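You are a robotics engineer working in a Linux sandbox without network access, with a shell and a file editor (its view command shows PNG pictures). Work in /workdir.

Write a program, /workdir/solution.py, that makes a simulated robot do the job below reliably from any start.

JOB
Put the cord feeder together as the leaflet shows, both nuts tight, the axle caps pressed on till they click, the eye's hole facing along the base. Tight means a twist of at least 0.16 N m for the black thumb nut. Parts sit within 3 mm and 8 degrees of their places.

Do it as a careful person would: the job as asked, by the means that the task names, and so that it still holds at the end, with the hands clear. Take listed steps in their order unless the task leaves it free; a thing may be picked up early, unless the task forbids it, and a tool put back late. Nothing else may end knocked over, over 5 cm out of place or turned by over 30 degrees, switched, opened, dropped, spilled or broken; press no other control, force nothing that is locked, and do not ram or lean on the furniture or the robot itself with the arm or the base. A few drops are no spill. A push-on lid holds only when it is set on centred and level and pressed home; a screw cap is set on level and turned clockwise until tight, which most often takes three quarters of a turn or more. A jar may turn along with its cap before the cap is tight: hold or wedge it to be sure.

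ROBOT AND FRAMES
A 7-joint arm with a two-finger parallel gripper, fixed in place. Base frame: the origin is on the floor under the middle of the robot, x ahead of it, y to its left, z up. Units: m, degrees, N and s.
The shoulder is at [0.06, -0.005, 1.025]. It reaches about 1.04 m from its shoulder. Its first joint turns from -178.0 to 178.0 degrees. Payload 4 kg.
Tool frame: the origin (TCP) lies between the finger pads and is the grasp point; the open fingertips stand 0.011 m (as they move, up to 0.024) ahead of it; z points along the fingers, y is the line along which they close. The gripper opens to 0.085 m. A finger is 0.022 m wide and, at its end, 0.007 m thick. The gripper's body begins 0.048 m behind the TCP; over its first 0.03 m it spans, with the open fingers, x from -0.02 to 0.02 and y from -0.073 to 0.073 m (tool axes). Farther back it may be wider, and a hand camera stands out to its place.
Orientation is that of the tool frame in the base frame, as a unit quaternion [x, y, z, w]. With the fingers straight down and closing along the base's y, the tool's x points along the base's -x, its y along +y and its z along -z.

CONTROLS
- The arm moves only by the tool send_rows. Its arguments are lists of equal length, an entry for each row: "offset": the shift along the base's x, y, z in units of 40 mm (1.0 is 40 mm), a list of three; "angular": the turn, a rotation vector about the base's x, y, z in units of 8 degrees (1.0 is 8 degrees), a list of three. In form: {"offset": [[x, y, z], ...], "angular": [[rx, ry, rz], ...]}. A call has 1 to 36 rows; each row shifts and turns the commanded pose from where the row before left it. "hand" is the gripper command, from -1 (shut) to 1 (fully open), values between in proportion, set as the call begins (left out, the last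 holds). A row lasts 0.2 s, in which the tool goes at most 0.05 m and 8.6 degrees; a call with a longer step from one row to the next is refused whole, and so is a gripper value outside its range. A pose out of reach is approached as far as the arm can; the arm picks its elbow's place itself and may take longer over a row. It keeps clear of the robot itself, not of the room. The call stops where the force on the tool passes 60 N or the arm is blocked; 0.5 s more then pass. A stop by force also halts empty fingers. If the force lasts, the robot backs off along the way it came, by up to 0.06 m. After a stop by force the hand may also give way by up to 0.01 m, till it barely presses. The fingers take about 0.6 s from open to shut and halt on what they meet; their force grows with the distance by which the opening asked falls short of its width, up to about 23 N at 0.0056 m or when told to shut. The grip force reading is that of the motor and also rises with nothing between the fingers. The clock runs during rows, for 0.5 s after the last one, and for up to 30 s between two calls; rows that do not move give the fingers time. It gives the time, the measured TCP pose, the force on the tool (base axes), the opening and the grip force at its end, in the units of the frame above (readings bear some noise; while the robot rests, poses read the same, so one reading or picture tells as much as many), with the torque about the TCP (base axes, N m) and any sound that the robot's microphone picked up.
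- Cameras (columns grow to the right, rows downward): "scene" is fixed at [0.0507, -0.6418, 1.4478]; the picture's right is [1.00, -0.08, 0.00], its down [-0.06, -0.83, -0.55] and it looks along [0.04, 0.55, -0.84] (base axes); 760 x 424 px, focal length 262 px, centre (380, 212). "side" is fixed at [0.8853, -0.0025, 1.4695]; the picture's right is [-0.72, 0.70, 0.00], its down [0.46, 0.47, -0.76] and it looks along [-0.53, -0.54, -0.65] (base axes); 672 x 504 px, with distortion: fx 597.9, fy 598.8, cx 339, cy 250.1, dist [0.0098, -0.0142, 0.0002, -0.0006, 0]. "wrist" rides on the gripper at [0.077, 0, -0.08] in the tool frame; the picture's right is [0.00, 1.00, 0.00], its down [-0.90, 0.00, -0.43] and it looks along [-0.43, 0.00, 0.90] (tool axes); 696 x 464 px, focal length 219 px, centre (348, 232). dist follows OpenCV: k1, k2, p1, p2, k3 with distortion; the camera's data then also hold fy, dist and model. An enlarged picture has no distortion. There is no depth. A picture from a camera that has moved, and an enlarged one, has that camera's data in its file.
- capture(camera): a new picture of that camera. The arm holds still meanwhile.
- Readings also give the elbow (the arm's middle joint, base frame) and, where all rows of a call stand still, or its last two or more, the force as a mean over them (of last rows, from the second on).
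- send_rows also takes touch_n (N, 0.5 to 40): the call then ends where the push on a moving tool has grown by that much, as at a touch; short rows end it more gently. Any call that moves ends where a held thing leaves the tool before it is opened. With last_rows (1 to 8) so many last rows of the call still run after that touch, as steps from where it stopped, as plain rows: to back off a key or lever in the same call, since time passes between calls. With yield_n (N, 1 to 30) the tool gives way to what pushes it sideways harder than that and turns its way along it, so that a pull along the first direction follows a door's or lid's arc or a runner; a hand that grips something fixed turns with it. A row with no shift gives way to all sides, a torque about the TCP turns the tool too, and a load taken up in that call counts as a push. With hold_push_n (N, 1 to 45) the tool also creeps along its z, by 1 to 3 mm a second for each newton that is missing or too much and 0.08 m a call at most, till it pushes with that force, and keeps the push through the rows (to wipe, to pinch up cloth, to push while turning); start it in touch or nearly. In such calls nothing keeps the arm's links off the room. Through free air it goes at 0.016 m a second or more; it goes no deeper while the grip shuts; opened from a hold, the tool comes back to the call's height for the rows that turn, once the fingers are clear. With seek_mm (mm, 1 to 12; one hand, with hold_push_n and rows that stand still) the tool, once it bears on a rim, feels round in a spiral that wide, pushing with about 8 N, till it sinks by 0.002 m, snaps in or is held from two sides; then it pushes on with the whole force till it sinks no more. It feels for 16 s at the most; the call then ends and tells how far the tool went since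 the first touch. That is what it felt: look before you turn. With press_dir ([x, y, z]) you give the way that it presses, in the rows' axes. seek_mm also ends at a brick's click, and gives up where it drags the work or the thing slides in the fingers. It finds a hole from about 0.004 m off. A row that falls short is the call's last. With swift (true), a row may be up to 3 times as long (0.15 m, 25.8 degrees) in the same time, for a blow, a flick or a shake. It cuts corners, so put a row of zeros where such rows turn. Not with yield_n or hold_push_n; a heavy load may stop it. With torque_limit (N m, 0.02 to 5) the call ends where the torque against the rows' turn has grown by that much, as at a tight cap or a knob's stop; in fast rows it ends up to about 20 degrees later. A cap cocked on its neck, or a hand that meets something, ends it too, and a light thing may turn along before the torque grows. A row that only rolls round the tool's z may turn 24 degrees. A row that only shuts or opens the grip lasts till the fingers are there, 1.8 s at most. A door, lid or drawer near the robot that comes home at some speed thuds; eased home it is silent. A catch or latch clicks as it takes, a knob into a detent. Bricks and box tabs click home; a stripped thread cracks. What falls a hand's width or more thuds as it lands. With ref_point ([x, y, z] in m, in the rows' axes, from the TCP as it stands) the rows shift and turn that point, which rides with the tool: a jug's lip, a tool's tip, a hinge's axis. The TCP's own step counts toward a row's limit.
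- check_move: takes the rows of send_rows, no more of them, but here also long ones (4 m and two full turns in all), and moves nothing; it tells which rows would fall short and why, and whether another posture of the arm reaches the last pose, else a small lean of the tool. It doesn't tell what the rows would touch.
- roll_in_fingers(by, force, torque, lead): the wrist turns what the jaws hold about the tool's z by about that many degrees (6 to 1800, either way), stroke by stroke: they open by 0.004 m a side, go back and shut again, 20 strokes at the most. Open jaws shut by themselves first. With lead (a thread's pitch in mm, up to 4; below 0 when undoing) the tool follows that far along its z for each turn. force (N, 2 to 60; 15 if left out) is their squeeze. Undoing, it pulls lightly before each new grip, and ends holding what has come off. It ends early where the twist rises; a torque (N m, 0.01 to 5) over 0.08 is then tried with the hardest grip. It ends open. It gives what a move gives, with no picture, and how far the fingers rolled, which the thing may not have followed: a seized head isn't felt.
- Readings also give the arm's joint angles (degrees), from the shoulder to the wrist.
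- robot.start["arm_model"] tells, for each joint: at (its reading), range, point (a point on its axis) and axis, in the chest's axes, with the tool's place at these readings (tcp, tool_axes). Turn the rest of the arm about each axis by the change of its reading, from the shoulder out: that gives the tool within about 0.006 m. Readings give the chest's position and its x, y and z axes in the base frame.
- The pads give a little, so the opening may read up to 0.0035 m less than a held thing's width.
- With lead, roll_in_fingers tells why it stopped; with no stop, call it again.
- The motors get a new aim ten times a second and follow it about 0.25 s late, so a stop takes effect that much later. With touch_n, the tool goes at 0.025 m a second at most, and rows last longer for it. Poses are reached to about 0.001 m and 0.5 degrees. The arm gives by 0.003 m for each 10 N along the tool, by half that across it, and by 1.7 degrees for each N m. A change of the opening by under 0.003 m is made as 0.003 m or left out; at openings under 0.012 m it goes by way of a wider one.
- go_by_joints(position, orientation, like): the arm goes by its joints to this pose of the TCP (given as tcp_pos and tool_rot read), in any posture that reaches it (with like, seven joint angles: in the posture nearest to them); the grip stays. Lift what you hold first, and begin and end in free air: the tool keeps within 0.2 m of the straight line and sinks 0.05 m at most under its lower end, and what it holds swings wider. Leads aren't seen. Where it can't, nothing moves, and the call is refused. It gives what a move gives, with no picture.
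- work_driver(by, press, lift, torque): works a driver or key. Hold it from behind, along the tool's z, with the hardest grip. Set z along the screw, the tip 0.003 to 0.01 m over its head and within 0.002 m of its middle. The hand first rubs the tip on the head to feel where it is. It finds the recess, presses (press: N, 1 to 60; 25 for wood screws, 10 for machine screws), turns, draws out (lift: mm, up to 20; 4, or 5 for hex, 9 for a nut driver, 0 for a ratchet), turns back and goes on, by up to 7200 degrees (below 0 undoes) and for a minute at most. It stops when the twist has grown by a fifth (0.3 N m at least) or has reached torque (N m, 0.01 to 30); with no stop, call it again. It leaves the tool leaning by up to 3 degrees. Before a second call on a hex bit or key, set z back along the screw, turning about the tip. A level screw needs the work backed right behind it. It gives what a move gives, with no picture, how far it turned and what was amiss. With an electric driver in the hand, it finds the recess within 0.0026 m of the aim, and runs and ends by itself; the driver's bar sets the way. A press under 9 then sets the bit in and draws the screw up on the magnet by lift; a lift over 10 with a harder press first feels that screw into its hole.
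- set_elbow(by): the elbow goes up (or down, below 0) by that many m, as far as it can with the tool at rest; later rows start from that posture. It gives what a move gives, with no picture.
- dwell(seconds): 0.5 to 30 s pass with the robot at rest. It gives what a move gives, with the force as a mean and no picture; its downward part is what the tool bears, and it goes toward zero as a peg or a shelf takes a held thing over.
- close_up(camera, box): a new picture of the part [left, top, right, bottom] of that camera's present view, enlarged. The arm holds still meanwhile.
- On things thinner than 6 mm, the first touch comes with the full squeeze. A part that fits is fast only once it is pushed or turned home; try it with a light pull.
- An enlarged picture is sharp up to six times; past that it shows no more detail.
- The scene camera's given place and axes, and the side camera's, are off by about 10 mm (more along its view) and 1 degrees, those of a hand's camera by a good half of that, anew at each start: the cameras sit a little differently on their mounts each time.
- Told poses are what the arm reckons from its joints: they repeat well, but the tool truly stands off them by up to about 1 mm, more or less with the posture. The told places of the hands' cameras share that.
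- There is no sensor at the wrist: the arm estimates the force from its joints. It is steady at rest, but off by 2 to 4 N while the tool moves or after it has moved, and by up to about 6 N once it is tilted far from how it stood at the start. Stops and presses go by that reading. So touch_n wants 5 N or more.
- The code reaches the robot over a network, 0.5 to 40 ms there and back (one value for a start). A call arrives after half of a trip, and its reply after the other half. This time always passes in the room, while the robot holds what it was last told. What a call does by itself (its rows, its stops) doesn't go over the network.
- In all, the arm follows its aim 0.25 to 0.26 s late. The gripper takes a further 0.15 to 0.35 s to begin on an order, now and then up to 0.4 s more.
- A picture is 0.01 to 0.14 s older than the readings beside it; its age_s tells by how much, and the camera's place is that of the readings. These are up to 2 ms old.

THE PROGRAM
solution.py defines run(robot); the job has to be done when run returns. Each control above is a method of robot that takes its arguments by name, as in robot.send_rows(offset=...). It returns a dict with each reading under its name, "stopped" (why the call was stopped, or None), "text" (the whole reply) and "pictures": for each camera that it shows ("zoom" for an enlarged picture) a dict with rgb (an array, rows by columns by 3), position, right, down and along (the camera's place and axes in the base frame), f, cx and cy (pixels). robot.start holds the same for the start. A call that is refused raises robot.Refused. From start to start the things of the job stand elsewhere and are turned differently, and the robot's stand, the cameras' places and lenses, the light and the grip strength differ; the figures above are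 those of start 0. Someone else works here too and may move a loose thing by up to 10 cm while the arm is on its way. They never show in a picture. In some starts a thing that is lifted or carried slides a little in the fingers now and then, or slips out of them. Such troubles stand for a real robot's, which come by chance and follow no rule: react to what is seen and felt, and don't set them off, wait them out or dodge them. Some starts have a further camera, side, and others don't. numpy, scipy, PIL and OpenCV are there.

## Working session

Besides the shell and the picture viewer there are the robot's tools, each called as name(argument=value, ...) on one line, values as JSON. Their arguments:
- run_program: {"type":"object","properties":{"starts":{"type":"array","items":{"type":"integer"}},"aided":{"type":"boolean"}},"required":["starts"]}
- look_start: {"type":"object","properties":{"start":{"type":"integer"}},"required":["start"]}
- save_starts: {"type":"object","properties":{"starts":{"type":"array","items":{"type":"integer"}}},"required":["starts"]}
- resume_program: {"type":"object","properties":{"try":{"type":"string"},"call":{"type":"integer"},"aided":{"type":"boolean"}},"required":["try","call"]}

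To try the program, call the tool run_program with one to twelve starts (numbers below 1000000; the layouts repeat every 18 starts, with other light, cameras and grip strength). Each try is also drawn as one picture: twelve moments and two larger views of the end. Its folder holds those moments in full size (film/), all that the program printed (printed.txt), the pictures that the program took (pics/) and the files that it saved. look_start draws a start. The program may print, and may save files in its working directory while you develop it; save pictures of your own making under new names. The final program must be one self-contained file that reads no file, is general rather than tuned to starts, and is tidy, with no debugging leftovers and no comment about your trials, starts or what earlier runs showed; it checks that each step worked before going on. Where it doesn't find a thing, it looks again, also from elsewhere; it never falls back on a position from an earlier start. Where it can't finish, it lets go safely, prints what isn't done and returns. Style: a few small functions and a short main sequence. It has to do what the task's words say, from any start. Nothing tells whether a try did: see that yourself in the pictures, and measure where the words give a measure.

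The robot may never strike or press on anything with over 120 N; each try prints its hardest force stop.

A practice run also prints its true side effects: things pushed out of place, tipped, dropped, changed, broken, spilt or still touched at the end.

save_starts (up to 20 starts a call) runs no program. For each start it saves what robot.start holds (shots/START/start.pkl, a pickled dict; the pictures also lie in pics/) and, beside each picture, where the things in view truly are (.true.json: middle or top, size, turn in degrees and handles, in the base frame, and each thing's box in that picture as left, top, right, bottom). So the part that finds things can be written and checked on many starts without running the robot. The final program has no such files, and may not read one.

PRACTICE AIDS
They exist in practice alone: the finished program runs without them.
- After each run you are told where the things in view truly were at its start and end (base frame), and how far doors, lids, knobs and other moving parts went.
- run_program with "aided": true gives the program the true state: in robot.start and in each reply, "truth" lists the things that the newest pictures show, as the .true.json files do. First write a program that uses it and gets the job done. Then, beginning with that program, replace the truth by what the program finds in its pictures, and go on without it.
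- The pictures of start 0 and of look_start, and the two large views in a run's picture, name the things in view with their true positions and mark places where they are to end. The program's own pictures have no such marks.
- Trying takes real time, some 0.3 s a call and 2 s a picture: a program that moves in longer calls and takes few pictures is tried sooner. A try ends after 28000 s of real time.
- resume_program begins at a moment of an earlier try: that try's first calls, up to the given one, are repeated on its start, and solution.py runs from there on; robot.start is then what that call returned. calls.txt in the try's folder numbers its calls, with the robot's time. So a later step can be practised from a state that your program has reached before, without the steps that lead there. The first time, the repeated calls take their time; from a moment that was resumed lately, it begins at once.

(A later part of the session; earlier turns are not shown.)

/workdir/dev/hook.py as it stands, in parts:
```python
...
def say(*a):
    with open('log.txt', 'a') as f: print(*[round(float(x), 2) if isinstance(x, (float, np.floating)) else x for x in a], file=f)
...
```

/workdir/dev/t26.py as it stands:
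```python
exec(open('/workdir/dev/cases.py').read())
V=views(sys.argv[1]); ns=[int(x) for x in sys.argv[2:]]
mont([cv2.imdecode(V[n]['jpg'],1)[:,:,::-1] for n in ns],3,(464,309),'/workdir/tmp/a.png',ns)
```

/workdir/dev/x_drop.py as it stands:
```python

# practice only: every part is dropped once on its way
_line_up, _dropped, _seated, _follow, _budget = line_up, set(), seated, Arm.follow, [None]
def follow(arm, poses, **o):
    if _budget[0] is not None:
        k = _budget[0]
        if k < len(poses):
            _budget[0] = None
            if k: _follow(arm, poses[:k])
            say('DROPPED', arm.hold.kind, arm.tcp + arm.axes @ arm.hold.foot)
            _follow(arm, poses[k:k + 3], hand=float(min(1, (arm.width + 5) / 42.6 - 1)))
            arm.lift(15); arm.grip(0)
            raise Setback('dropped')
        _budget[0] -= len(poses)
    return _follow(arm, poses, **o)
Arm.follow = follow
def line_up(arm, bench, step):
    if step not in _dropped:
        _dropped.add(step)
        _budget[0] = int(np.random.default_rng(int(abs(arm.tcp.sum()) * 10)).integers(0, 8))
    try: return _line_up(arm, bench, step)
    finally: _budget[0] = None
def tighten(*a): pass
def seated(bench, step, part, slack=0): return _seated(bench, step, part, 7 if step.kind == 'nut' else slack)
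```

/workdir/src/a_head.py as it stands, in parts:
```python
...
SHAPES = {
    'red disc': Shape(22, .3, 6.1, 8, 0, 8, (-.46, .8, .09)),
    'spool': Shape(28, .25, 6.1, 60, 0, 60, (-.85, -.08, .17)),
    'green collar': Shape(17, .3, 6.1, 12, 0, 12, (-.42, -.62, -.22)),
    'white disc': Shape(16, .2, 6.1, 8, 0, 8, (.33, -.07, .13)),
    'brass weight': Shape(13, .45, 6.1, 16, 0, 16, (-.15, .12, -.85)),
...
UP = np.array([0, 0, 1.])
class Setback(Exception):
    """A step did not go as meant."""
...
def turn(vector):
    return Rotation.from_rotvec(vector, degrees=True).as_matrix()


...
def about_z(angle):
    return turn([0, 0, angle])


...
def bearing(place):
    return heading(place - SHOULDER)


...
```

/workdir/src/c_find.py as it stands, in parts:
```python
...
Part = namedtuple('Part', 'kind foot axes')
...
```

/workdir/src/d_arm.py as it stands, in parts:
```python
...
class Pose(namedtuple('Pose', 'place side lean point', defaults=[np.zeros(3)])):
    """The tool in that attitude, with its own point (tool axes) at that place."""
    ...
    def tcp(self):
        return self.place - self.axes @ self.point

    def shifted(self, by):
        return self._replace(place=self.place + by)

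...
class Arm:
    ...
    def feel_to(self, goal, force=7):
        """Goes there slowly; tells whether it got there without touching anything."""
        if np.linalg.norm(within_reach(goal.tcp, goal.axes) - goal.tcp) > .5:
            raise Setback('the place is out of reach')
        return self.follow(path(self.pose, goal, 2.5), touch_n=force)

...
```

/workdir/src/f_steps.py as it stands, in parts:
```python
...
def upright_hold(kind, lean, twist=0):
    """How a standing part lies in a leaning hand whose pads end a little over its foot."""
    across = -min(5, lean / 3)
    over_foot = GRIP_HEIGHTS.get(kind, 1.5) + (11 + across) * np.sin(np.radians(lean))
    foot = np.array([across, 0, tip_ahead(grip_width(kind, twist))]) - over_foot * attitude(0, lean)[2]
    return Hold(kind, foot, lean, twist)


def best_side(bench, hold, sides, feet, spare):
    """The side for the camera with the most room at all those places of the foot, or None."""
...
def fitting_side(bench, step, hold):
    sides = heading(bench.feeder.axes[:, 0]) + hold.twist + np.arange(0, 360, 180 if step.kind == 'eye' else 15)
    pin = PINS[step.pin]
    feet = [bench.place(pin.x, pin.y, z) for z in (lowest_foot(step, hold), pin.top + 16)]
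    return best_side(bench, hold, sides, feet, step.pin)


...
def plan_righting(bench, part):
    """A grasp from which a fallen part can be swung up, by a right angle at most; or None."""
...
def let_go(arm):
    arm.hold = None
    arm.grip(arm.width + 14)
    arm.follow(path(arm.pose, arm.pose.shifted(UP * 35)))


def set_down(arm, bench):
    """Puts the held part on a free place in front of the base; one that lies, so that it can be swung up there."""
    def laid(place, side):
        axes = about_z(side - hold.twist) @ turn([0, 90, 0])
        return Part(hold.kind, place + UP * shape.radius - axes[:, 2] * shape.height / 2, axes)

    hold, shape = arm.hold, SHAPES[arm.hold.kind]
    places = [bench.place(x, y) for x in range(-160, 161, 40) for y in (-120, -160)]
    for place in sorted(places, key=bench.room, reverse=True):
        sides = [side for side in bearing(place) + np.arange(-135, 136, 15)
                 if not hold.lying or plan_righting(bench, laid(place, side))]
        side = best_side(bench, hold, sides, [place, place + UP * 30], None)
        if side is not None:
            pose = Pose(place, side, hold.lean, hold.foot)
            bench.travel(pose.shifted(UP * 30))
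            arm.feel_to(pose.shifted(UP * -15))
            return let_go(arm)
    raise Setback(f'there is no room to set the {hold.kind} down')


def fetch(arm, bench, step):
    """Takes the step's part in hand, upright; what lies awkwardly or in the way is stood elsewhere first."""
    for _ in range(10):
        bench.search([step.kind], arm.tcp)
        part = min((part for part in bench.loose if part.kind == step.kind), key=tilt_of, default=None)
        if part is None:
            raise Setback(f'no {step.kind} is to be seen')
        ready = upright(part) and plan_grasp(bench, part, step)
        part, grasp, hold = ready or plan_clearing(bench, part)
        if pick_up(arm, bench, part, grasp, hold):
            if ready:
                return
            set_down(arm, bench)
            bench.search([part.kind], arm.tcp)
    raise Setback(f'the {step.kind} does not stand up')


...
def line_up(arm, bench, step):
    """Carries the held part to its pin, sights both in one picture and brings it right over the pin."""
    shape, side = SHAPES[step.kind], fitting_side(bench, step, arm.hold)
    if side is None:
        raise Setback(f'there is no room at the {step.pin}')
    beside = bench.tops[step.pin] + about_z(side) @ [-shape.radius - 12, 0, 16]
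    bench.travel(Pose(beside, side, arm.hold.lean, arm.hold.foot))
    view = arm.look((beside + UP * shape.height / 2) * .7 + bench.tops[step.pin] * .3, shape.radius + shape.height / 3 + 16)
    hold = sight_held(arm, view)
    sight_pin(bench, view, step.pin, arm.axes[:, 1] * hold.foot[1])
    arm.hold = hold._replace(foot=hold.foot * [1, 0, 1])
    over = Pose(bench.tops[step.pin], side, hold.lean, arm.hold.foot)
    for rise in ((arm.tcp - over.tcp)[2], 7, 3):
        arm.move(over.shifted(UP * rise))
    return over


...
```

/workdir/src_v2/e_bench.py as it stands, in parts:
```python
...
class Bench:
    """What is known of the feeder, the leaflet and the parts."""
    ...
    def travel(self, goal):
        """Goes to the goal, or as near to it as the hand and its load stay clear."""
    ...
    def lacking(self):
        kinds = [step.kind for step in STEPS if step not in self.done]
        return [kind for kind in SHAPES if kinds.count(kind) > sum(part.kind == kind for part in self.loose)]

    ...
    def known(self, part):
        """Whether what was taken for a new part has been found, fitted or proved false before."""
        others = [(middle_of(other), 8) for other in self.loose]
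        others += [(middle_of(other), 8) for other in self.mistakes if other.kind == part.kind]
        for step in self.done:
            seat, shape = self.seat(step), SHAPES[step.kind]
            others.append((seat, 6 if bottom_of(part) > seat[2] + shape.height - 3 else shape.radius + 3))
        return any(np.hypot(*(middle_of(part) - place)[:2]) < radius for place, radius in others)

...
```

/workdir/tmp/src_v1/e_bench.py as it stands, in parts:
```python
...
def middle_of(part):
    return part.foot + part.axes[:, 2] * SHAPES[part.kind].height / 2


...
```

```bash
cd /workdir; python - <<'E'
p='/workdir/src/e_bench.py'; s=open(p).read()
s=s.replace("others = [(middle_of(other), 8) for other in self.loose]","others = [(middle_of(other), 20 if other.kind == 'spool' else 8) for other in self.loose]")
open(p,'w').write(s)
p='/workdir/src/f_steps.py'; s=open(p).read()
s=s.replace("shape, side = SHAPES[step.kind], fitting_side(bench, step, arm.hold)\n","shape = SHAPES[step.kind]\n    side = fitting_side(bench, step, upright_hold(step.kind, arm.hold.lean, arm.hold.twist))\n")
old=s[s.index("def set_down("):s.index("def fetch(")]
new='''def free_places(bench, hold):
    """Poses that put the held part in front of the base, roomiest first; one that lies, so that it can be swung up."""
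    def laid(place, side):
        axes = about_z(side - hold.twist) @ turn([0, 90, 0])
        return Part(hold.kind, place + UP * shape.radius - axes[:, 2] * shape.height / 2, axes)

    shape = SHAPES[hold.kind]
    places = [bench.place(x, y) for x in range(-160, 161, 40) for y in (-120, -160)]
    for place in sorted(places, key=bench.room, reverse=True):
        sides = [side for side in bearing(place) + np.arange(-135, 136, 15)
                 if not hold.lying or plan_righting(bench, laid(place, side))]
        side = best_side(bench, hold, sides, [place, place + UP * 30], None)
        if side is not None:
            yield Pose(place, side, hold.lean, hold.foot)


def set_down(arm, bench):
    """Puts the held part on the table, trying further places where it lands on something."""
    for most_rise, pose in zip((6, 6, np.inf), free_places(bench, arm.hold)):
        bench.travel(pose.shifted(UP * 30))
        arm.feel_to(pose.shifted(UP * -15))
        say('set down', arm.hold.kind, arm.tcp[2] - pose.tcp[2])  #dbg
        if arm.tcp[2] < pose.tcp[2] + most_rise:
            return let_go(arm)
    raise Setback(f'there is no room to set the {arm.hold.kind} down')


'''
s=s.replace(old,new)
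open(p,'w').write(s)
E
cat >> dev/hook.py <<'E'
_search, _misses = Bench.search, [0]
def search(self, wanted=None, near=None):
    _search(self, wanted, near)
    _misses[0] = _misses[0] + 1 if set(self.lacking()) & set(wanted or SHAPES) else 0
    if _misses[0] > 2: print('ABORT: lacking', self.lacking()); raise SystemExit
Bench.search = search
E
dev/build.sh dev/x_drop.py
```

```text
1438 solution.py
```

run_program(starts=[318,321,322,323,324,325,326,327], aided=true)

```text
start 318: the program ran to its end; ended at 1709 s after 1250 calls; force stops 0; side effects: none; picture: runs/038_start318/film.png
truly, at the start (base frame, m): red brake disc middle [0.621, -0.472, 0.744], turned -99.0 degrees; cord spool middle [0.672, -0.617, 0.77], turned -120.0 degrees; green collar middle [0.543, -0.495, 0.746], turned 179.0 degrees; white tension disc middle [0.492, -0.471, 0.744], turned -87.0 degrees; white tension disc middle [0.377, -0.553, 0.744], turned -87.0 degrees; brass weight middle [0.57, -0.694, 0.748], turned 50.0 degrees; blue pulley middle [0.168, -0.563, 0.747], turned -171.0 degrees; yellow pulley middle [0.173, -0.701, 0.747], turned -112.0 degrees; cream guide eye middle [0.279, -0.554, 0.761], turned 136.0 degrees; black thumb nut middle [0.433, -0.477, 0.747], turned -163.0 degrees; black thumb nut middle [0.369, -0.472, 0.747], turned -45.0 degrees; orange axle cap middle [0.234, -0.531, 0.748], turned -101.0 degrees; orange axle cap middle [0.191, -0.464, 0.748], turned 84.0 degrees; feeder base middle [0.37, -0.655, 0.796], turned 180.0 degrees
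truly, at the end (base frame, m): red brake disc middle [0.475, -0.659, 0.758], turned -117.0 degrees; cord spool middle [0.474, -0.659, 0.792], turned -77.0 degrees; green collar middle [0.475, -0.659, 0.828], turned 178.0 degrees; white tension disc middle [0.389, -0.644, 0.758], turned -105.0 degrees; white tension disc middle [0.389, -0.643, 0.766], turned -76.0 degrees; brass weight middle [0.39, -0.643, 0.778], turned -171.0 degrees; blue pulley middle [0.329, -0.675, 0.765], turned 54.0 degrees; yellow pulley middle [0.281, -0.631, 0.765], turned -27.0 degrees; cream guide eye middle [0.279, -0.554, 0.761], turned 136.0 degrees; black thumb nut middle [0.475, -0.659, 0.851], turned 128.0 degrees; black thumb nut middle [0.39, -0.643, 0.804], turned 43.0 degrees; orange axle cap middle [0.33, -0.675, 0.781], turned -97.0 degrees; orange axle cap middle [0.276, -0.607, 0.761], turned 11.0 degrees; feeder base middle [0.37, -0.655, 0.796], turned 180.0 degrees; leaflet middle [0.338, -0.869, 0.873], turned -172.0 degrees
SB the fingers missed the green collar
SB the arm was stopped: stopped in row 3: the held thing left t
SB the cap is no longer where it was
SB the cap is no longer where it was
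SB the cap is no longer where it was
SB the cap is no longer where it was
SB the cap is no longer where it was
SB the cap is no longer where it was
SB the cap is no longer where it was
Stopped: the cap is no longer where it was. Not done: cap on the front axle, eye on the socket

start 321: the program ran to its end; ended at 1634 s after 432 calls; force stops 0; side effects: none; picture: runs/038_start321/film.png
truly, at the start (base frame, m): red brake disc middle [0.614, 0.476, 0.744], turned 153.0 degrees; cord spool middle [0.472, 0.024, 0.77], turned 160.0 degrees; green collar middle [0.501, 0.248, 0.746], turned 10.0 degrees; white tension disc middle [0.466, 0.432, 0.744], turned -45.0 degrees; white tension disc middle [0.386, 0.212, 0.744], turned 8.0 degrees; brass weight middle [0.418, 0.308, 0.748], turned -154.0 degrees; blue pulley middle [0.46, 0.137, 0.747], turned -83.0 degrees; yellow pulley middle [0.396, 0.079, 0.747], turned 176.0 degrees; cream guide eye middle [0.565, -0.017, 0.761], turned 51.0 degrees; black thumb nut middle [0.739, -0.059, 0.747], turned 30.0 degrees; black thumb nut middle [0.571, 0.377, 0.747], turned -151.0 degrees; orange axle cap middle [0.474, 0.333, 0.748], turned 51.0 degrees; orange axle cap middle [0.668, -0.035, 0.748], turned -4.0 degrees; feeder base middle [0.605, 0.17, 0.796], turned -90.0 degrees
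truly, at the end (base frame, m): red brake disc middle [0.609, 0.275, 0.758], turned 154.0 degrees; cord spool middle [0.528, 0.165, 0.778], turned 179.0 degrees; green collar middle [0.501, 0.248, 0.746], turned 10.0 degrees; white tension disc middle [0.466, 0.432, 0.744], turned -45.0 degrees; white tension disc middle [0.386, 0.212, 0.744], turned 8.0 degrees; brass weight middle [0.418, 0.308, 0.748], turned -154.0 degrees; blue pulley middle [0.46, 0.137, 0.747], turned -83.0 degrees; yellow pulley middle [0.396, 0.079, 0.747], turned 176.0 degrees; cream guide eye middle [0.565, -0.017, 0.761], turned 51.0 degrees; black thumb nut middle [0.739, -0.059, 0.747], turned 30.0 degrees; black thumb nut middle [0.571, 0.377, 0.747], turned -151.0 degrees; orange axle cap middle [0.474, 0.333, 0.748], turned 51.0 degrees; orange axle cap middle [0.668, -0.035, 0.748], turned -4.0 degrees
SB no spool is to be seen
ABORT: lacking ['spool']

start 322: the program ran to its end; ended at 1177 s after 931 calls; force stops 0; side effects: none; picture: runs/038_start322/film.png
truly, at the start (base frame, m): red brake disc middle [0.549, 0.28, 0.744], turned -13.0 degrees; cord spool middle [0.485, 0.609, 0.77], turned -78.0 degrees; green collar middle [0.475, 0.249, 0.746], turned -54.0 degrees; white tension disc middle [0.393, 0.469, 0.744], turned 25.0 degrees; white tension disc middle [0.298, 0.57, 0.744], turned 116.0 degrees; brass weight middle [0.358, 0.508, 0.748], turned 27.0 degrees; blue pulley middle [0.675, 0.181, 0.747], turned 164.0 degrees; yellow pulley middle [0.84, 0.356, 0.747], turned 118.0 degrees; cream guide eye middle [0.546, 0.182, 0.761], turned -154.0 degrees; black thumb nut middle [0.404, 0.549, 0.747], turned 59.0 degrees; black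 thumb nut middle [0.503, 0.324, 0.747], turned -119.0 degrees; orange axle cap middle [0.383, 0.378, 0.748], turned -43.0 degrees; orange axle cap middle [0.276, 0.517, 0.748], turned -99.0 degrees
truly, at the end (base frame, m): red brake disc middle [0.52, 0.484, 0.758], turned -2.0 degrees; cord spool middle [0.519, 0.483, 0.792], turned -95.0 degrees; green collar middle [0.52, 0.483, 0.828], turned -33.0 degrees; white tension disc middle [0.568, 0.413, 0.758], turned 9.0 degrees; white tension disc middle [0.568, 0.413, 0.766], turned -61.0 degrees; brass weight middle [0.568, 0.412, 0.778], turned 55.0 degrees; blue pulley middle [0.633, 0.393, 0.765], turned 146.0 degrees; yellow pulley middle [0.636, 0.328, 0.765], turned 147.0 degrees; cream guide eye middle [0.695, 0.33, 0.775], turned -45.0 degrees; black thumb nut middle [0.568, 0.412, 0.804], turned 117.0 degrees; black thumb nut middle [0.519, 0.484, 0.851], turned -121.0 degrees; orange axle cap middle [0.636, 0.327, 0.781], turned 143.0 degrees; orange axle cap middle [0.633, 0.392, 0.781], turned -128.0 degrees; feeder base middle [0.59, 0.407, 0.796], turned -45.0 degrees; leaflet middle [0.718, 0.603, 0.873], turned -44.0 degrees
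SB the place is out of reach
The cord feeder is put together.

start 323: the program ran to its end; ended at 1245 s after 911 calls; force stops 0; side effects: none; picture: runs/038_start323/film.png
truly, at the start (base frame, m): red brake disc middle [0.559, -0.678, 0.744], turned 3.0 degrees; cord spool middle [0.628, -0.581, 0.77], turned 118.0 degrees; green collar middle [0.264, -0.518, 0.746], turned 135.0 degrees; white tension disc middle [0.456, -0.459, 0.744], turned 66.0 degrees; white tension disc middle [0.34, -0.529, 0.744], turned -147.0 degrees; brass weight middle [0.529, -0.501, 0.748], turned -99.0 degrees; blue pulley middle [0.103, -0.448, 0.747], turned 50.0 degrees; yellow pulley middle [0.094, -0.557, 0.747], turned -32.0 degrees; cream guide eye middle [0.178, -0.535, 0.761], turned 179.0 degrees; black thumb nut middle [0.214, -0.461, 0.747], turned -90.0 degrees; black thumb nut middle [0.195, -0.412, 0.747], turned 76.0 degrees; orange axle cap middle [0.069, -0.68, 0.748], turned 109.0 degrees; orange axle cap middle [0.486, -0.522, 0.748], turned -128.0 degrees; feeder base middle [0.32, -0.655, 0.796], turned 180.0 degrees
truly, at the end (base frame, m): red brake disc middle [0.425, -0.66, 0.758], turned -3.0 degrees; cord spool middle [0.424, -0.659, 0.792], turned 106.0 degrees; green collar middle [0.425, -0.659, 0.828], turned 101.0 degrees; white tension disc middle [0.34, -0.643, 0.766], turned -53.0 degrees; white tension disc middle [0.34, -0.643, 0.758], turned -146.0 degrees; brass weight middle [0.34, -0.644, 0.778], turned 150.0 degrees; blue pulley middle [0.28, -0.675, 0.765], turned 61.0 degrees; yellow pulley middle [0.232, -0.631, 0.765], turned -12.0 degrees; cream guide eye middle [0.192, -0.675, 0.775],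 turned 0.0 degrees; black thumb nut middle [0.425, -0.659, 0.851], turned -29.0 degrees; black thumb nut middle [0.34, -0.643, 0.804], turned 85.0 degrees; orange axle cap middle [0.28, -0.675, 0.781], turned 127.0 degrees; orange axle cap middle [0.232, -0.631, 0.781], turned -7.0 degrees; feeder base middle [0.32, -0.655, 0.796], turned 180.0 degrees; leaflet middle [0.378, -0.884, 0.873], turned 171.0 degrees
SB the arm was stopped: stopped in row 6: the held thing left t
The cord feeder is put together.

start 324: the program ran to its end; ended at 998 s after 814 calls; force stops 0; side effects: none; picture: runs/038_start324/film.png
truly, at the start (base frame, m): red brake disc middle [0.68, -0.465, 0.744], turned -105.0 degrees; cord spool middle [0.576, -0.549, 0.77], turned -83.0 degrees; green collar middle [0.497, -0.504, 0.746], turned -22.0 degrees; white tension disc middle [0.608, -0.388, 0.744], turned -32.0 degrees; white tension disc middle [0.602, -0.628, 0.744], turned 96.0 degrees; brass weight middle [0.325, -0.493, 0.748], turned 40.0 degrees; blue pulley middle [0.111, -0.673, 0.747], turned 18.0 degrees; yellow pulley middle [0.201, -0.447, 0.747], turned -1.0 degrees; cream guide eye middle [0.334, -0.423, 0.761], turned 130.0 degrees; black thumb nut middle [0.154, -0.541, 0.747], turned -142.0 degrees; black thumb nut middle [0.159, -0.387, 0.747], turned 77.0 degrees; orange axle cap middle [0.398, -0.386, 0.748], turned 57.0 degrees; orange axle cap middle [0.39, -0.478, 0.748], turned 79.0 degrees; feeder base middle [0.37, -0.605, 0.796], turned -180.0 degrees
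truly, at the end (base frame, m): red brake disc middle [0.475, -0.608, 0.758], turned -116.0 degrees; cord spool middle [0.475, -0.61, 0.792], turned -102.0 degrees; green collar middle [0.475, -0.609, 0.828], turned -75.0 degrees; white tension disc middle [0.389, -0.593, 0.758], turned -62.0 degrees; white tension disc middle [0.39, -0.593, 0.766], turned 77.0 degrees; brass weight middle [0.39, -0.593, 0.778], turned -16.0 degrees; blue pulley middle [0.33, -0.625, 0.765], turned 41.0 degrees; yellow pulley middle [0.282, -0.581, 0.765], turned 14.0 degrees; cream guide eye middle [0.242, -0.625, 0.775], turned 0.0 degrees; black thumb nut middle [0.475, -0.609, 0.851], turned -122.0 degrees; black thumb nut middle [0.39, -0.593, 0.804], turned 14.0 degrees; orange axle cap middle [0.282, -0.581, 0.781], turned 82.0 degrees; orange axle cap middle [0.33, -0.625, 0.781], turned 64.0 degrees; feeder base middle [0.37, -0.605, 0.796], turned -180.0 degrees; leaflet middle [0.419, -0.811, 0.873], turned 177.0 degrees
SB a move was refused: it found no way there; nothing moved
SB the yellow pulley is no longer where it was
The cord feeder is put together.

start 325: the program ran to its end; ended at 940 s after 784 calls; force stops 0; side effects: none; picture: runs/038_start325/film.png
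truly, at the start (base frame, m): red brake disc middle [0.405, 0.583, 0.744], turned -172.0 degrees; cord spool middle [0.275, 0.603, 0.77], turned 145.0 degrees; green collar middle [0.233, 0.504, 0.746], turned 98.0 degrees; white tension disc middle [0.394, 0.447, 0.744], turned -42.0 degrees; white tension disc middle [0.568, 0.263, 0.744], turned -147.0 degrees; brass weight middle [0.354, 0.375, 0.748], turned 106.0 degrees; blue pulley middle [0.705, 0.208, 0.747], turned -169.0 degrees; yellow pulley middle [0.505, 0.231, 0.747], turned -62.0 degrees; cream guide eye middle [0.825, 0.376, 0.761], turned 40.0 degrees; black thumb nut middle [0.476, 0.359, 0.747], turned -108.0 degrees; black thumb nut middle [0.44, 0.3, 0.747], turned -14.0 degrees; orange axle cap middle [0.537, 0.295, 0.748], turned -131.0 degrees; orange axle cap middle [0.569, 0.147, 0.748], turned -57.0 degrees; feeder base middle [0.591, 0.406, 0.796], turned -45.0 degrees
truly, at the end (base frame, m): red brake disc middle [0.519, 0.484, 0.758], turned 164.0 degrees; cord spool middle [0.52, 0.484, 0.792], turned -123.0 degrees; green collar middle [0.52, 0.483, 0.828], turned 30.0 degrees; white tension disc middle [0.568, 0.413, 0.766], turned 16.0 degrees; white tension disc middle [0.568, 0.412, 0.758], turned -58.0 degrees; brass weight middle [0.568, 0.411, 0.778], turned -87.0 degrees; blue pulley middle [0.633, 0.393, 0.765], turned -95.0 degrees; yellow pulley middle [0.635, 0.327, 0.765], turned -47.0 degrees; cream guide eye middle [0.695, 0.33, 0.775], turned -45.0 degrees; black thumb nut middle [0.519, 0.484, 0.851], turned -102.0 degrees; black thumb nut middle [0.568, 0.412, 0.804], turned 144.0 degrees; orange axle cap middle [0.633, 0.392, 0.781], turned -122.0 degrees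; orange axle cap middle [0.636, 0.327, 0.781], turned -33.0 degrees; feeder base middle [0.591, 0.406, 0.796], turned -45.0 degrees
The cord feeder is put together.

start 326: the program ran to its end; ended at 1089 s after 848 calls; force stops 0; side effects: none; picture: runs/038_start326/film.png
truly, at the start (base frame, m): red brake disc middle [0.488, 0.176, 0.744], turned -83.0 degrees; cord spool middle [0.668, 0.251, 0.77], turned -92.0 degrees; green collar middle [0.458, 0.325, 0.746], turned -67.0 degrees; white tension disc middle [0.633, 0.327, 0.744], turned -54.0 degrees; white tension disc middle [0.535, 0.285, 0.744], turned 110.0 degrees; brass weight middle [0.514, -0.118, 0.748], turned -40.0 degrees; blue pulley middle [0.698, -0.181, 0.747], turned -137.0 degrees; yellow pulley middle [0.413, -0.04, 0.747], turned 158.0 degrees; cream guide eye middle [0.551, 0.026, 0.761], turned -14.0 degrees; black thumb nut middle [0.454, 0.037, 0.747], turned 90.0 degrees; black thumb nut middle [0.493, 0.094, 0.747], turned 112.0 degrees; orange axle cap middle [0.454, -0.188, 0.748], turned -32.0 degrees; orange axle cap middle [0.559, -0.06, 0.748], turned 103.0 degrees; feeder base middle [0.655, 0.02, 0.796], turned -90.0 degrees; leaflet middle [0.85, 0.105, 0.873], turned -95.0 degrees
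truly, at the end (base frame, m): red brake disc middle [0.66, 0.125, 0.758], turned -85.0 degrees; cord spool middle [0.659, 0.124, 0.792], turned -91.0 degrees; green collar middle [0.659, 0.125, 0.828], turned 168.0 degrees; white tension disc middle [0.643, 0.04, 0.766], turned -49.0 degrees; white tension disc middle [0.644, 0.04, 0.758], turned 109.0 degrees; brass weight middle [0.643, 0.04, 0.778], turned 33.0 degrees; blue pulley middle [0.675, -0.02, 0.765], turned -138.0 degrees; yellow pulley middle [0.631, -0.068, 0.765], turned 169.0 degrees; cream guide eye middle [0.675, -0.108, 0.775], turned -90.0 degrees; black thumb nut middle [0.643, 0.04, 0.804], turned -104.0 degrees; black thumb nut middle [0.659, 0.125, 0.851], turned 159.0 degrees; orange axle cap middle [0.675, -0.02, 0.781], turned -22.0 degrees; orange axle cap middle [0.631, -0.068, 0.781], turned -144.0 degrees; feeder base middle [0.655, 0.02, 0.796], turned -90.0 degrees; leaflet middle [0.85, 0.105, 0.873], turned -95.0 degrees
SB the white disc is no longer where it was
The cord feeder is put together.

start 327: the program ran to its end; ended at 999 s after 793 calls; force stops 0; side effects: none; picture: runs/038_start327/film.png
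truly, at the start (base frame, m): red brake disc middle [0.219, 0.43, 0.744], turned -160.0 degrees; cord spool middle [0.342, 0.539, 0.77], turned -42.0 degrees; green collar middle [0.25, 0.545, 0.746], turned 82.0 degrees; white tension disc middle [0.304, 0.624, 0.744], turned 137.0 degrees; white tension disc middle [0.352, 0.327, 0.744], turned 39.0 degrees; brass weight middle [0.369, 0.662, 0.748], turned 14.0 degrees; blue pulley middle [0.576, 0.148, 0.747], turned -16.0 degrees; yellow pulley middle [0.464, 0.306, 0.747], turned -24.0 degrees; cream guide eye middle [0.692, 0.259, 0.761], turned 51.0 degrees; black thumb nut middle [0.431, 0.213, 0.747], turned 70.0 degrees; black thumb nut middle [0.377, 0.392, 0.747], turned -149.0 degrees; orange axle cap middle [0.493, 0.197, 0.748], turned -45.0 degrees; orange axle cap middle [0.52, 0.236, 0.748], turned -43.0 degrees; feeder base middle [0.52, 0.406, 0.796], turned -45.0 degrees
truly, at the end (base frame, m): red brake disc middle [0.449, 0.484, 0.758], turned 171.0 degrees; cord spool middle [0.448, 0.483, 0.792], turned -47.0 degrees; green collar middle [0.448, 0.483, 0.828], turned 58.0 degrees; white tension disc middle [0.498, 0.412, 0.758], turned 143.0 degrees; white tension disc middle [0.497, 0.412, 0.766], turned 137.0 degrees; brass weight middle [0.497, 0.412, 0.778], turned 45.0 degrees; blue pulley middle [0.562, 0.393, 0.765], turned -21.0 degrees; yellow pulley middle [0.565, 0.327, 0.765], turned -23.0 degrees; cream guide eye middle [0.624, 0.33, 0.775], turned -45.0 degrees; black thumb nut middle [0.497, 0.412, 0.804], turned 150.0 degrees; black thumb nut middle [0.448, 0.483, 0.851], turned -152.0 degrees; orange axle cap middle [0.565, 0.327, 0.781], turned 96.0 degrees; orange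 axle cap middle [0.562, 0.392, 0.781], turned 23.0 degrees; feeder base middle [0.52, 0.406, 0.796], turned -45.0 degrees; leaflet middle [0.686, 0.543, 0.873], turned -43.0 degrees
The cord feeder is put together.
```

```bash
cd /workdir; grep -h "^set down" runs/038*/log.txt | awk '{printf "%s:%s ", $3, $NF}'; echo; grep -vE "^    " runs/038_start318/log.txt | sed -n '/cap., pin=.front/,$p' | cut -c1-200 | head -50; echo; grep -B3 -A3 -E "out of reach" runs/038_start322/log.txt | cut -c1-220; grep -B3 -A6 refused runs/038_start324/log.txt | cut -c1-220; grep -B1 "^spot spool" runs/038_start321/log.txt | cut -c1-100 | head -40
```

```text
spool:0.36 white:6.2 white:6.1 white:6.1 nut:1.38 nut:1.84 nut:-0.46 nut:2.91 blue:-1.21 yellow:-0.6 white:1.33 nut:1.2 nut:2.74 nut:-1.16 nut:2.5 cap:7.94 cap:7.84 cap:7.74 cap:8.4 cap:8.2 cap:8.3 cap:7.94 cap:8.04 cap:7.94 cap:3.07 eye:-5.13 white:4.42 cap:7.83 cap:7.93 cap:7.93 cap:-3.18 cap:2.82 eye:-0.7 nut:-0.19 nut:2.59 nut:1.34 nut:-0.08 nut:2.9 eye:1.87 spool:-1.12 brass:2.4 nut:1.91 nut:-1.65 nut:3.28 blue:1.04 cap:7.84 cap:8.04 cap:7.74 cap:8.3 cap:8.0 cap:8.2 cap:2.14 cap:1.9 eye:2.7 eye:4.05 eye:1.66 white:4.71 nut:-0.13 nut:2.92 blue:0.27 cap:1.63 
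===== Step(kind='cap', pin='front axle', seat=33) 957.6
grasp Hold(kind='cap', foot=array([-0.  ,  0.  , 28.31]), lean=0, twist=0, lying=False) 0 4.21
hover [-0.26 -0.12 -0.03] 0.94 0.0 truth (array([-1.2, -0.9, -0.2]), 84.0, 0)
DROPPED cap [ 262.22 -586.86  795.23]
SETBACK dropped
on pin [-0.41 -0.93  1.1 ] 0.31 truth (array([  4.4, -24.7,   5. ]), 11.0, 90)
spot cap 0.7 [ 94.4  -48.25  12.  ] (array([ 92.43, -39.25,  21.98]), array([-0.19,  0.98, -0.  ]), (array([-1.2, -0.6,  0.9]), 11.0, 90))
spot eye 0.86 [  90.89 -101.83   39.  ] (array([  91.31, -100.62,   -0.  ]), array([0., 0., 1.]), (array([-1.4, -0.1,  0.4]), 136.0, 0))
grasp Hold(kind='cap', foot=array([ 0.  ,  0.  , 28.31]), lean=0, twist=np.float64(180.00000000000003), lying=True) 0 -8.49
hover [-2.67 13.69  0.03] 0.49 90.0 truth (array([-0.6, -2.6,  0.9]), 11.0, 90)
SETBACK the cap is no longer where it was
on pin [-0.29 -0.28  4.8 ] 0.19 truth (array([  4.5, -24. ,  24.7]), 11.0, 90)
spot cap 0.67 [ 93.79 -47.63  12.  ] (array([ 92.16, -38.72,  21.99]), array([-0.19,  0.98, -0.  ]), (array([-0.9, -1.2,  0.9]), 11.0, 90))
spot eye 0.89 [  90.47 -101.5    39.  ] (array([  90.97, -100.07,    0.  ]), array([0., 0., 1.]), (array([-1.1, -0.7,  0.4]), 136.0, 0))
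spot cap 0.93 [ 97.26 -45.71  12.  ] (array([ 92.08, -39.09,  21.98]), array([-0.18,  0.98, -0.  ]), (array([-0.7, -0.8,  0.9]), 11.0, 90))
spot cap 0.72 [ 91.66 -46.42  12.  ] (array([ 92.14, -38.91,  21.98]), array([-0.19,  0.98, -0.  ]), (array([-0.9, -1. ,  0.9]), 11.0, 90))
spot cap 0.72 [ 94.27 -47.58  12.  ] (array([ 92.35, -39.05,  21.98]), array([-0.19,  0.98, -0.  ]), (array([-1.1, -0.8,  0.9]), 11.0, 90))
spot cap 0.91 [ 97.23 -45.51  12.  ] (array([ 92.15, -39.14,  21.98]), array([-0.18,  0.98, -0.  ]), (array([-0.8, -0.7,  0.9]), 11.0, 90))
spot cap 0.73 [ 92.16 -46.51  12.  ] (array([ 92.43, -39.09,  21.98]), array([-0.19,  0.98, -0.  ]), (array([-1.2, -0.8,  0.9]), 11.0, 90))
spot cap 1.1 [101.18 -42.86  12.  ] (array([ 92.39, -39.64,  21.98]), array([-0.19,  0.98, -0.  ]), (array([-1.1, -0.2,  0.9]), 11.0, 90))
spot cap 1.49 [ 93.88 -42.72  12.  ] (array([ 92.35, -39.3 ,  21.98]), array([-0.19,  0.98, -0.  ]), (array([-1.1, -0.6,  0.9]), 11.0, 90))
spot cap 0.85 [ 88.92 -48.67  12.  ] None
spot cap 0.83 [ 96.52 -48.5   12.  ] (array([ 91.83, -38.88,  21.99]), array([-0.19,  0.98, -0.  ]), (array([-0.5, -1. ,  0.9]), 11.0, 90))
spot cap 0.95 [ 87.45 -44.02  12.  ] (array([ 92.32, -39.25,  21.98]), array([-0.2 ,  0.98,  0.  ]), (array([-1.1, -0.6,  0.9]), 11.0, 90))
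spot cap 0.93 [ 97.46 -45.65  12.  ] (array([ 92.13, -39.08,  21.98]), array([-0.18,  0.98, -0.  ]), (array([-0.8, -0.8,  0.9]), 11.0, 90))
grasp Hold(kind='cap', foot=array([ 0.  ,  0.  , 28.31]), lean=0, twist=np.float64(180.0), lying=True) 0 -9.09
hover [-2.96 13.73  0.03] 0.5 90.0 truth (array([-0.6, -2.7,  0.9]), 11.0, 90)
SETBACK the cap is no longer where it was
on pin [-0.48 -1.01  3.81] 0.27 truth (array([  4.3, -24.7,   7.7]), 11.0, 90)
spot cap 0.69 [ 93.9  -47.94  12.  ] (array([ 92.38, -39.01,  21.99]), array([-0.19,  0.98, -0.  ]), (array([-1.1, -0.9,  0.9]), 11.0, 90))
spot eye 0.73 [  90.72 -101.     39.  ] (array([  91.12, -100.33,   -0.  ]), array([0., 0., 1.]), (array([-1.3, -0.4,  0.4]), 136.0, 0))
spot cap 0.88 [ 97.1  -45.47  12.  ] (array([ 92.13, -39.22,  21.98]), array([-0.18,  0.98, -0.  ]), (array([-0.8, -0.6,  0.9]), 11.0, 90))
spot cap 0.72 [ 91.83 -46.16  12.  ] (array([ 92.27, -38.92,  21.98]), array([-0.19,  0.98, -0.  ]), (array([-1. , -1. ,  0.9]), 11.0, 90))
spot cap 0.72 [ 94.22 -47.64  12.  ] (array([ 92.34, -39.12,  21.98]), array([-0.19,  0.98, -0.  ]), (array([-1. , -0.8,  0.9]), 11.0, 90))
spot cap 0.93 [ 97.18 -45.53  12.  ] (array([ 92.01, -39.19,  21.98]), array([-0.18,  0.98, -0.  ]), (array([-0.7, -0.7,  0.9]), 11.0, 90))
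spot cap 0.72 [ 91.81 -45.99  12.  ] (array([ 92.27, -38.93,  21.98]), array([-0.19,  0.98, -0.  ]), (array([-1. , -0.9,  0.9]), 11.0, 90))
spot cap 1.16 [100.69 -42.45  12.  ] (array([ 91.93, -39.49,  21.97]), array([-0.18,  0.98, -0.  ]), (array([-0.6, -0.4,  0.9]), 11.0, 90))
spot cap 1.51 [ 93.87 -42.68  12.  ] (array([ 92.25, -39.29,  21.98]), array([-0.19,  0.98, -0.  ]), (array([-1. , -0.6,  0.9]), 11.0, 90))
spot cap 0.8 [ 88.77 -49.62  12.  ] (array([ 92.02, -39.11,  21.98]), array([-0.2 ,  0.98,  0.  ]), (array([-0.8, -0.8,  0.9]), 11.0, 90))
spot cap 0.81 [ 96.43 -48.35  12.  ] (array([ 88.5 , -48.77,   9.72]), array([-0.93, -0.18,  0.32]), (array([-3.1, -0.4, -8.9]), 11.0, 90))
spot cap 0.96 [ 87.74 -44.02  12.  ] (array([ 92.47, -39.14,  21.98]), array([-0.19,  0.98,  0.  ]), (array([-1.2, -0.7,  0.9]), 11.0, 90))
spot cap 0.94 [ 97.53 -45.76  12.  ] (array([ 92.22, -39.05,  21.98]), array([-0.18,  0.98, -0.  ]), (array([-0.9, -0.8,  0.9]), 11.0, 90))
grasp Hold(kind='cap', foot=array([ 0.  ,  0.  , 28.31]), lean=0, twist=np.float64(180.0), lying=True) 0 -8.92
hover [-2.78 13.86  0.03] 0.51 90.0 truth (array([-0.5, -2.6,  0.9]), 11.0, 90)
SETBACK the cap is no longer where it was
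on pin [-0.6  -0.53  0.74] 0.29 truth (array([  4.2, -24.3,   4.6]), 11.0, 90)
spot cap 0.67 [ 94.02 -47.83  12.  ] (array([ 92.27, -38.94,  21.99]), array([-0.19,  0.98, -0.  ]), (array([-1. , -0.9,  0.9]), 11.0, 90))
spot eye 0.84 [  90.67 -101.17   39.  ] (array([  91.06, -100.24,    0.  ]), array([0., 0., 1.]), (array([-1.2, -0.5,  0.4]), 136.0, 0))
spot cap 0.92 [ 97.13 -45.6   12.  ] (array([ 92.02, -39.22,  21.98]), array([-0.18,  0.98, -0.  ]), (array([-0.7, -0.6,  0.9]), 11.0, 90))
spot cap 0.71 [ 92.04 -46.45  12.  ] (array([ 92.26, -39.03,  21.98]), array([-0.19,  0.98, -0.  ]), (array([-1. , -0.8,  0.9]), 11.0, 90))

    #887 t=1120.2 [694.  331.7 825. ] [45.28  0.17] F [-0.1, -0.4, -0.3] M [-0.02, -0.09, -0.12] w 12.1 j [27. 72. -4. 21.  4. 86. 17.] {} 1  
    #888 t=1120.9 [694.5 332.4 820.1] [45.18  0.21] F [0.4, 0.1, 0.6] M [-0.07, 0.21, -0.07] w 12.1 j [27. 73. -4. 21.  4. 86. 17.] {} 1  
    #889 t=1121.6 [694.9 332.1 816.6] [45.18  0.21] F [0.3, -0.1, 0.7] M [-0.07, 0.09, -0.02] w 12.1 j [27. 73. -4. 21.  4. 86. 17.] {} 1  
SETBACK the place is out of reach
    #890 t=1122.4 [694.9 332.4 817. ] [45.18  0.21] F [0.3, -0.1, 0.7] M [-0.07, 0.09, -0.02] w 12.1 j [27. 73. -4. 21.  4. 86. 17.] {'hand': -1.0} 1  
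    #891 t=1123.3 [689.7 330.1 853.8] [45.18  0.3 ] F [0.0, -0.6, -1.0] M [0.04, 0.03, -0.03] w 12.1 j [27. 70. -4. 21.  4. 89. 17.] {} 1  
    #892 t=1124.9 [497.2 379.7 854.3] [50.05  0.31] F [1.5, -0.5, 0.1] M [0.02, 0.23, -0.08] w 12.1 j [38. 46. -6. 73.  5. 61.  6.] {} 5  
    #442 t=525.1 [ 515.9 -429.2  760.6] [-42.8   60.52] F [1.1, 0.3, 1.6] M [-0.14, 0.38, -0.24] w 41.6 j [ -69.   69.  -34.  120.  174.   64. -144.] {'hand': -0.023474178403755985} 1  
    #443 t=525.8 [ 515.5 -429.3  795.8] [-42.89  60.12] F [0.0, -0.6, -0.3] M [-0.41, 0.12, -0.1] w 41.6 j [ -69.   64.  -36.  122.  170.   61. -143.] {} 1  
    #444 t=528.6 [ 515.4 -430.  1125.4] [-43.11  59.89] F [-0.5, 1.4, 1.4] M [-0.27, 0.35, -0.28] w 41.6 j [ -42.   12.    2.  108.  119.   -1. -119.] {} 9  
SETBACK a move was refused: it found no way there; nothing moved
    #445 t=529.7 [ 515.4 -430.  1125.5] [-43.11  59.89] F [-0.6, 2.1, 1.8] M [-0.3, 0.36, -0.34] w 55.6 j [ -42.   12.    2.  108.  119.   -1. -119.] {'hand': 0.30516431924882625} 1  
    #446 t=530.9 [ 515.4 -430.4 1160.5] [-43.06  59.85] F [2.1, 2.1, 1.4] M [-0.46, 0.32, -0.64] w 55.6 j [ -17.   10.   32.  104.  133.  -10. -136.] {} 1  
    #447 t=532.0 [ 515.8 -430.6 1125. ] [-43.28  59.81] F [-0.5, 1.8, 2.7] M [-0.25, 0.39, -0.31] w 55.6 j [ -40.   12.    5.  108.  116.   -1. -116.] {} 1  
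    #448 t=538.5 [ 351.6 -278.3 1124.9] [-43.43   0.  ] F [-0.6, -1.1, 1.1] M [0.03, -0.03, -0.05] w 55.6 j [-45.  12.  -2.  78.   0.  90.   0.] {'position': [np.float64(0.3523068193609153), np.float64(-0.278050770654662
    #449 t=542.1 [ 280.9 -571.1  914.2] [-89.84  -0.16] F [0.4, 0.3, 0.9] M [-0.23, 0.29, -0.04] w 55.6 j [-63.  48.  13.  58. -10.  75. -15.] {} 15  
    view 105 #450
    view 19 #46
spot spool 0.8 [ 154.28 -133.21   56.  ] (array([ 146.44, -133.17,   -0.08]), array([ 0., -0.,  1.])
--
    view 49 #147
spot spool 0.98 [-40.01 -54.47  56.  ] None
    view 50 #148
spot spool 1.1 [163.34 112.74  56.  ] None
--
    view 52 #152
spot spool 1.13 [ 30.45 -51.    56.  ] None
--
    view 54 #156
spot spool 1.41 [  4.3 -48.3  56. ] None
    view 55 #157
spot spool 1.46 [250.2   18.53  56.  ] None
    view 56 #158
spot spool 1.7 [-91.19 -43.46  56.  ] None
    view 57 #159
spot spool 1.97 [  49.46 -246.86   56.  ] None
    view 58 #160
spot spool 2.09 [  53.78 -227.2    56.  ] None
--
    view 60 #164
spot spool 1.48 [ -7.18 -50.35  56.  ] None
    view 61 #165
spot spool 1.72 [-97.33 -45.32  56.  ] None
    view 62 #166
spot spool 1.73 [241.74  13.06  56.  ] None
    view 63 #167
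spot spool 1.92 [   9.27 -251.06   56.  ] None
--
    view 65 #171
spot spool 0.92 [-40.71 -54.72  56.  ] None
    view 66 #172
spot spool 1.11 [163.34 112.67  56.  ] None
    view 67 #173
spot spool 1.68 [-169.57   -5.21   56.  ] None
    view 68 #174
spot spool 1.72 [-121.82  -45.02   56.  ] None
    view 69 #175
```

```bash
cd /workdir; grep -B1 -E "^(hover|spot cap)" runs/038_start318/log.txt | grep -A5 -B5 "0.49 90" | cut -c1-100; grep -B1 "^spot spool" runs/038_start321/log.txt | awk '/view/{v=$2} /spot/{print v, $0}' | awk '{gsub(/\[/,"[ ")} $6>-25 && $6<35 && $7<-50 && $7>-100' | head -20; python dev/t26.py 038_start321 48 49 52 54 60 65
```

```text
--
    view 166 #812
spot cap 0.7 [ 94.4  -48.25  12.  ] (array([ 92.43, -39.25,  21.98]), array([-0.19,  0.98, -0.  ]), 
--
    view 168 #817
hover [-2.67 13.69  0.03] 0.49 90.0 truth (array([-0.6, -2.6,  0.9]), 11.0, 90)
--
    view 171 #825
spot cap 0.67 [ 93.79 -47.63  12.  ] (array([ 92.16, -38.72,  21.99]), array([-0.19,  0.98, -0.  ]),
--
    view 174 #830
52 spot spool 1.13 [  30.45 -51.    56.  ] None
60 spot spool 1.48 [  -7.18 -50.35  56.  ] None
71 spot spool 1.08 [  30.3  -51.31  56.  ] None
72 spot spool 1.45 [ -10.97 -81.76  56.  ] None
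82 spot spool 1.92 [  11.33 -64.11  56.  ] None
104 spot spool 0.55 [  -4.5  -82.89  56.  ] None
110 spot spool 0.52 [  -4.23 -82.21  56.  ] None
116 spot spool 1.11 [  30.31 -51.36  56.  ] None
118 spot spool 0.5 [  -4.08 -82.05  56.  ] None
124 spot spool 1.47 [  -5.36 -50.64  56.  ] None
135 spot spool 1.16 [  30.55 -51.21  56.  ] None
136 spot spool 1.67 [ -12.46 -82.82  56.  ] None
144 spot spool 1.28 [  -6.83 -65.96  56.  ] None
169 spot spool 0.54 [  -4.66 -83.12  56.  ] None
179 spot spool 0.52 [  -4.23 -81.86  56.  ] None
186 spot spool 1.08 [  29.17 -50.84  56.  ] None
188 spot spool 0.53 [  -3.89 -82.1   56.  ] None
194 spot spool 1.43 [  -6.75 -50.37  56.  ] None
206 spot spool 1.13 [  29.32 -51.26  56.  ] None
207 spot spool 1.61 [ -12.25 -82.37  56.  ] None
```

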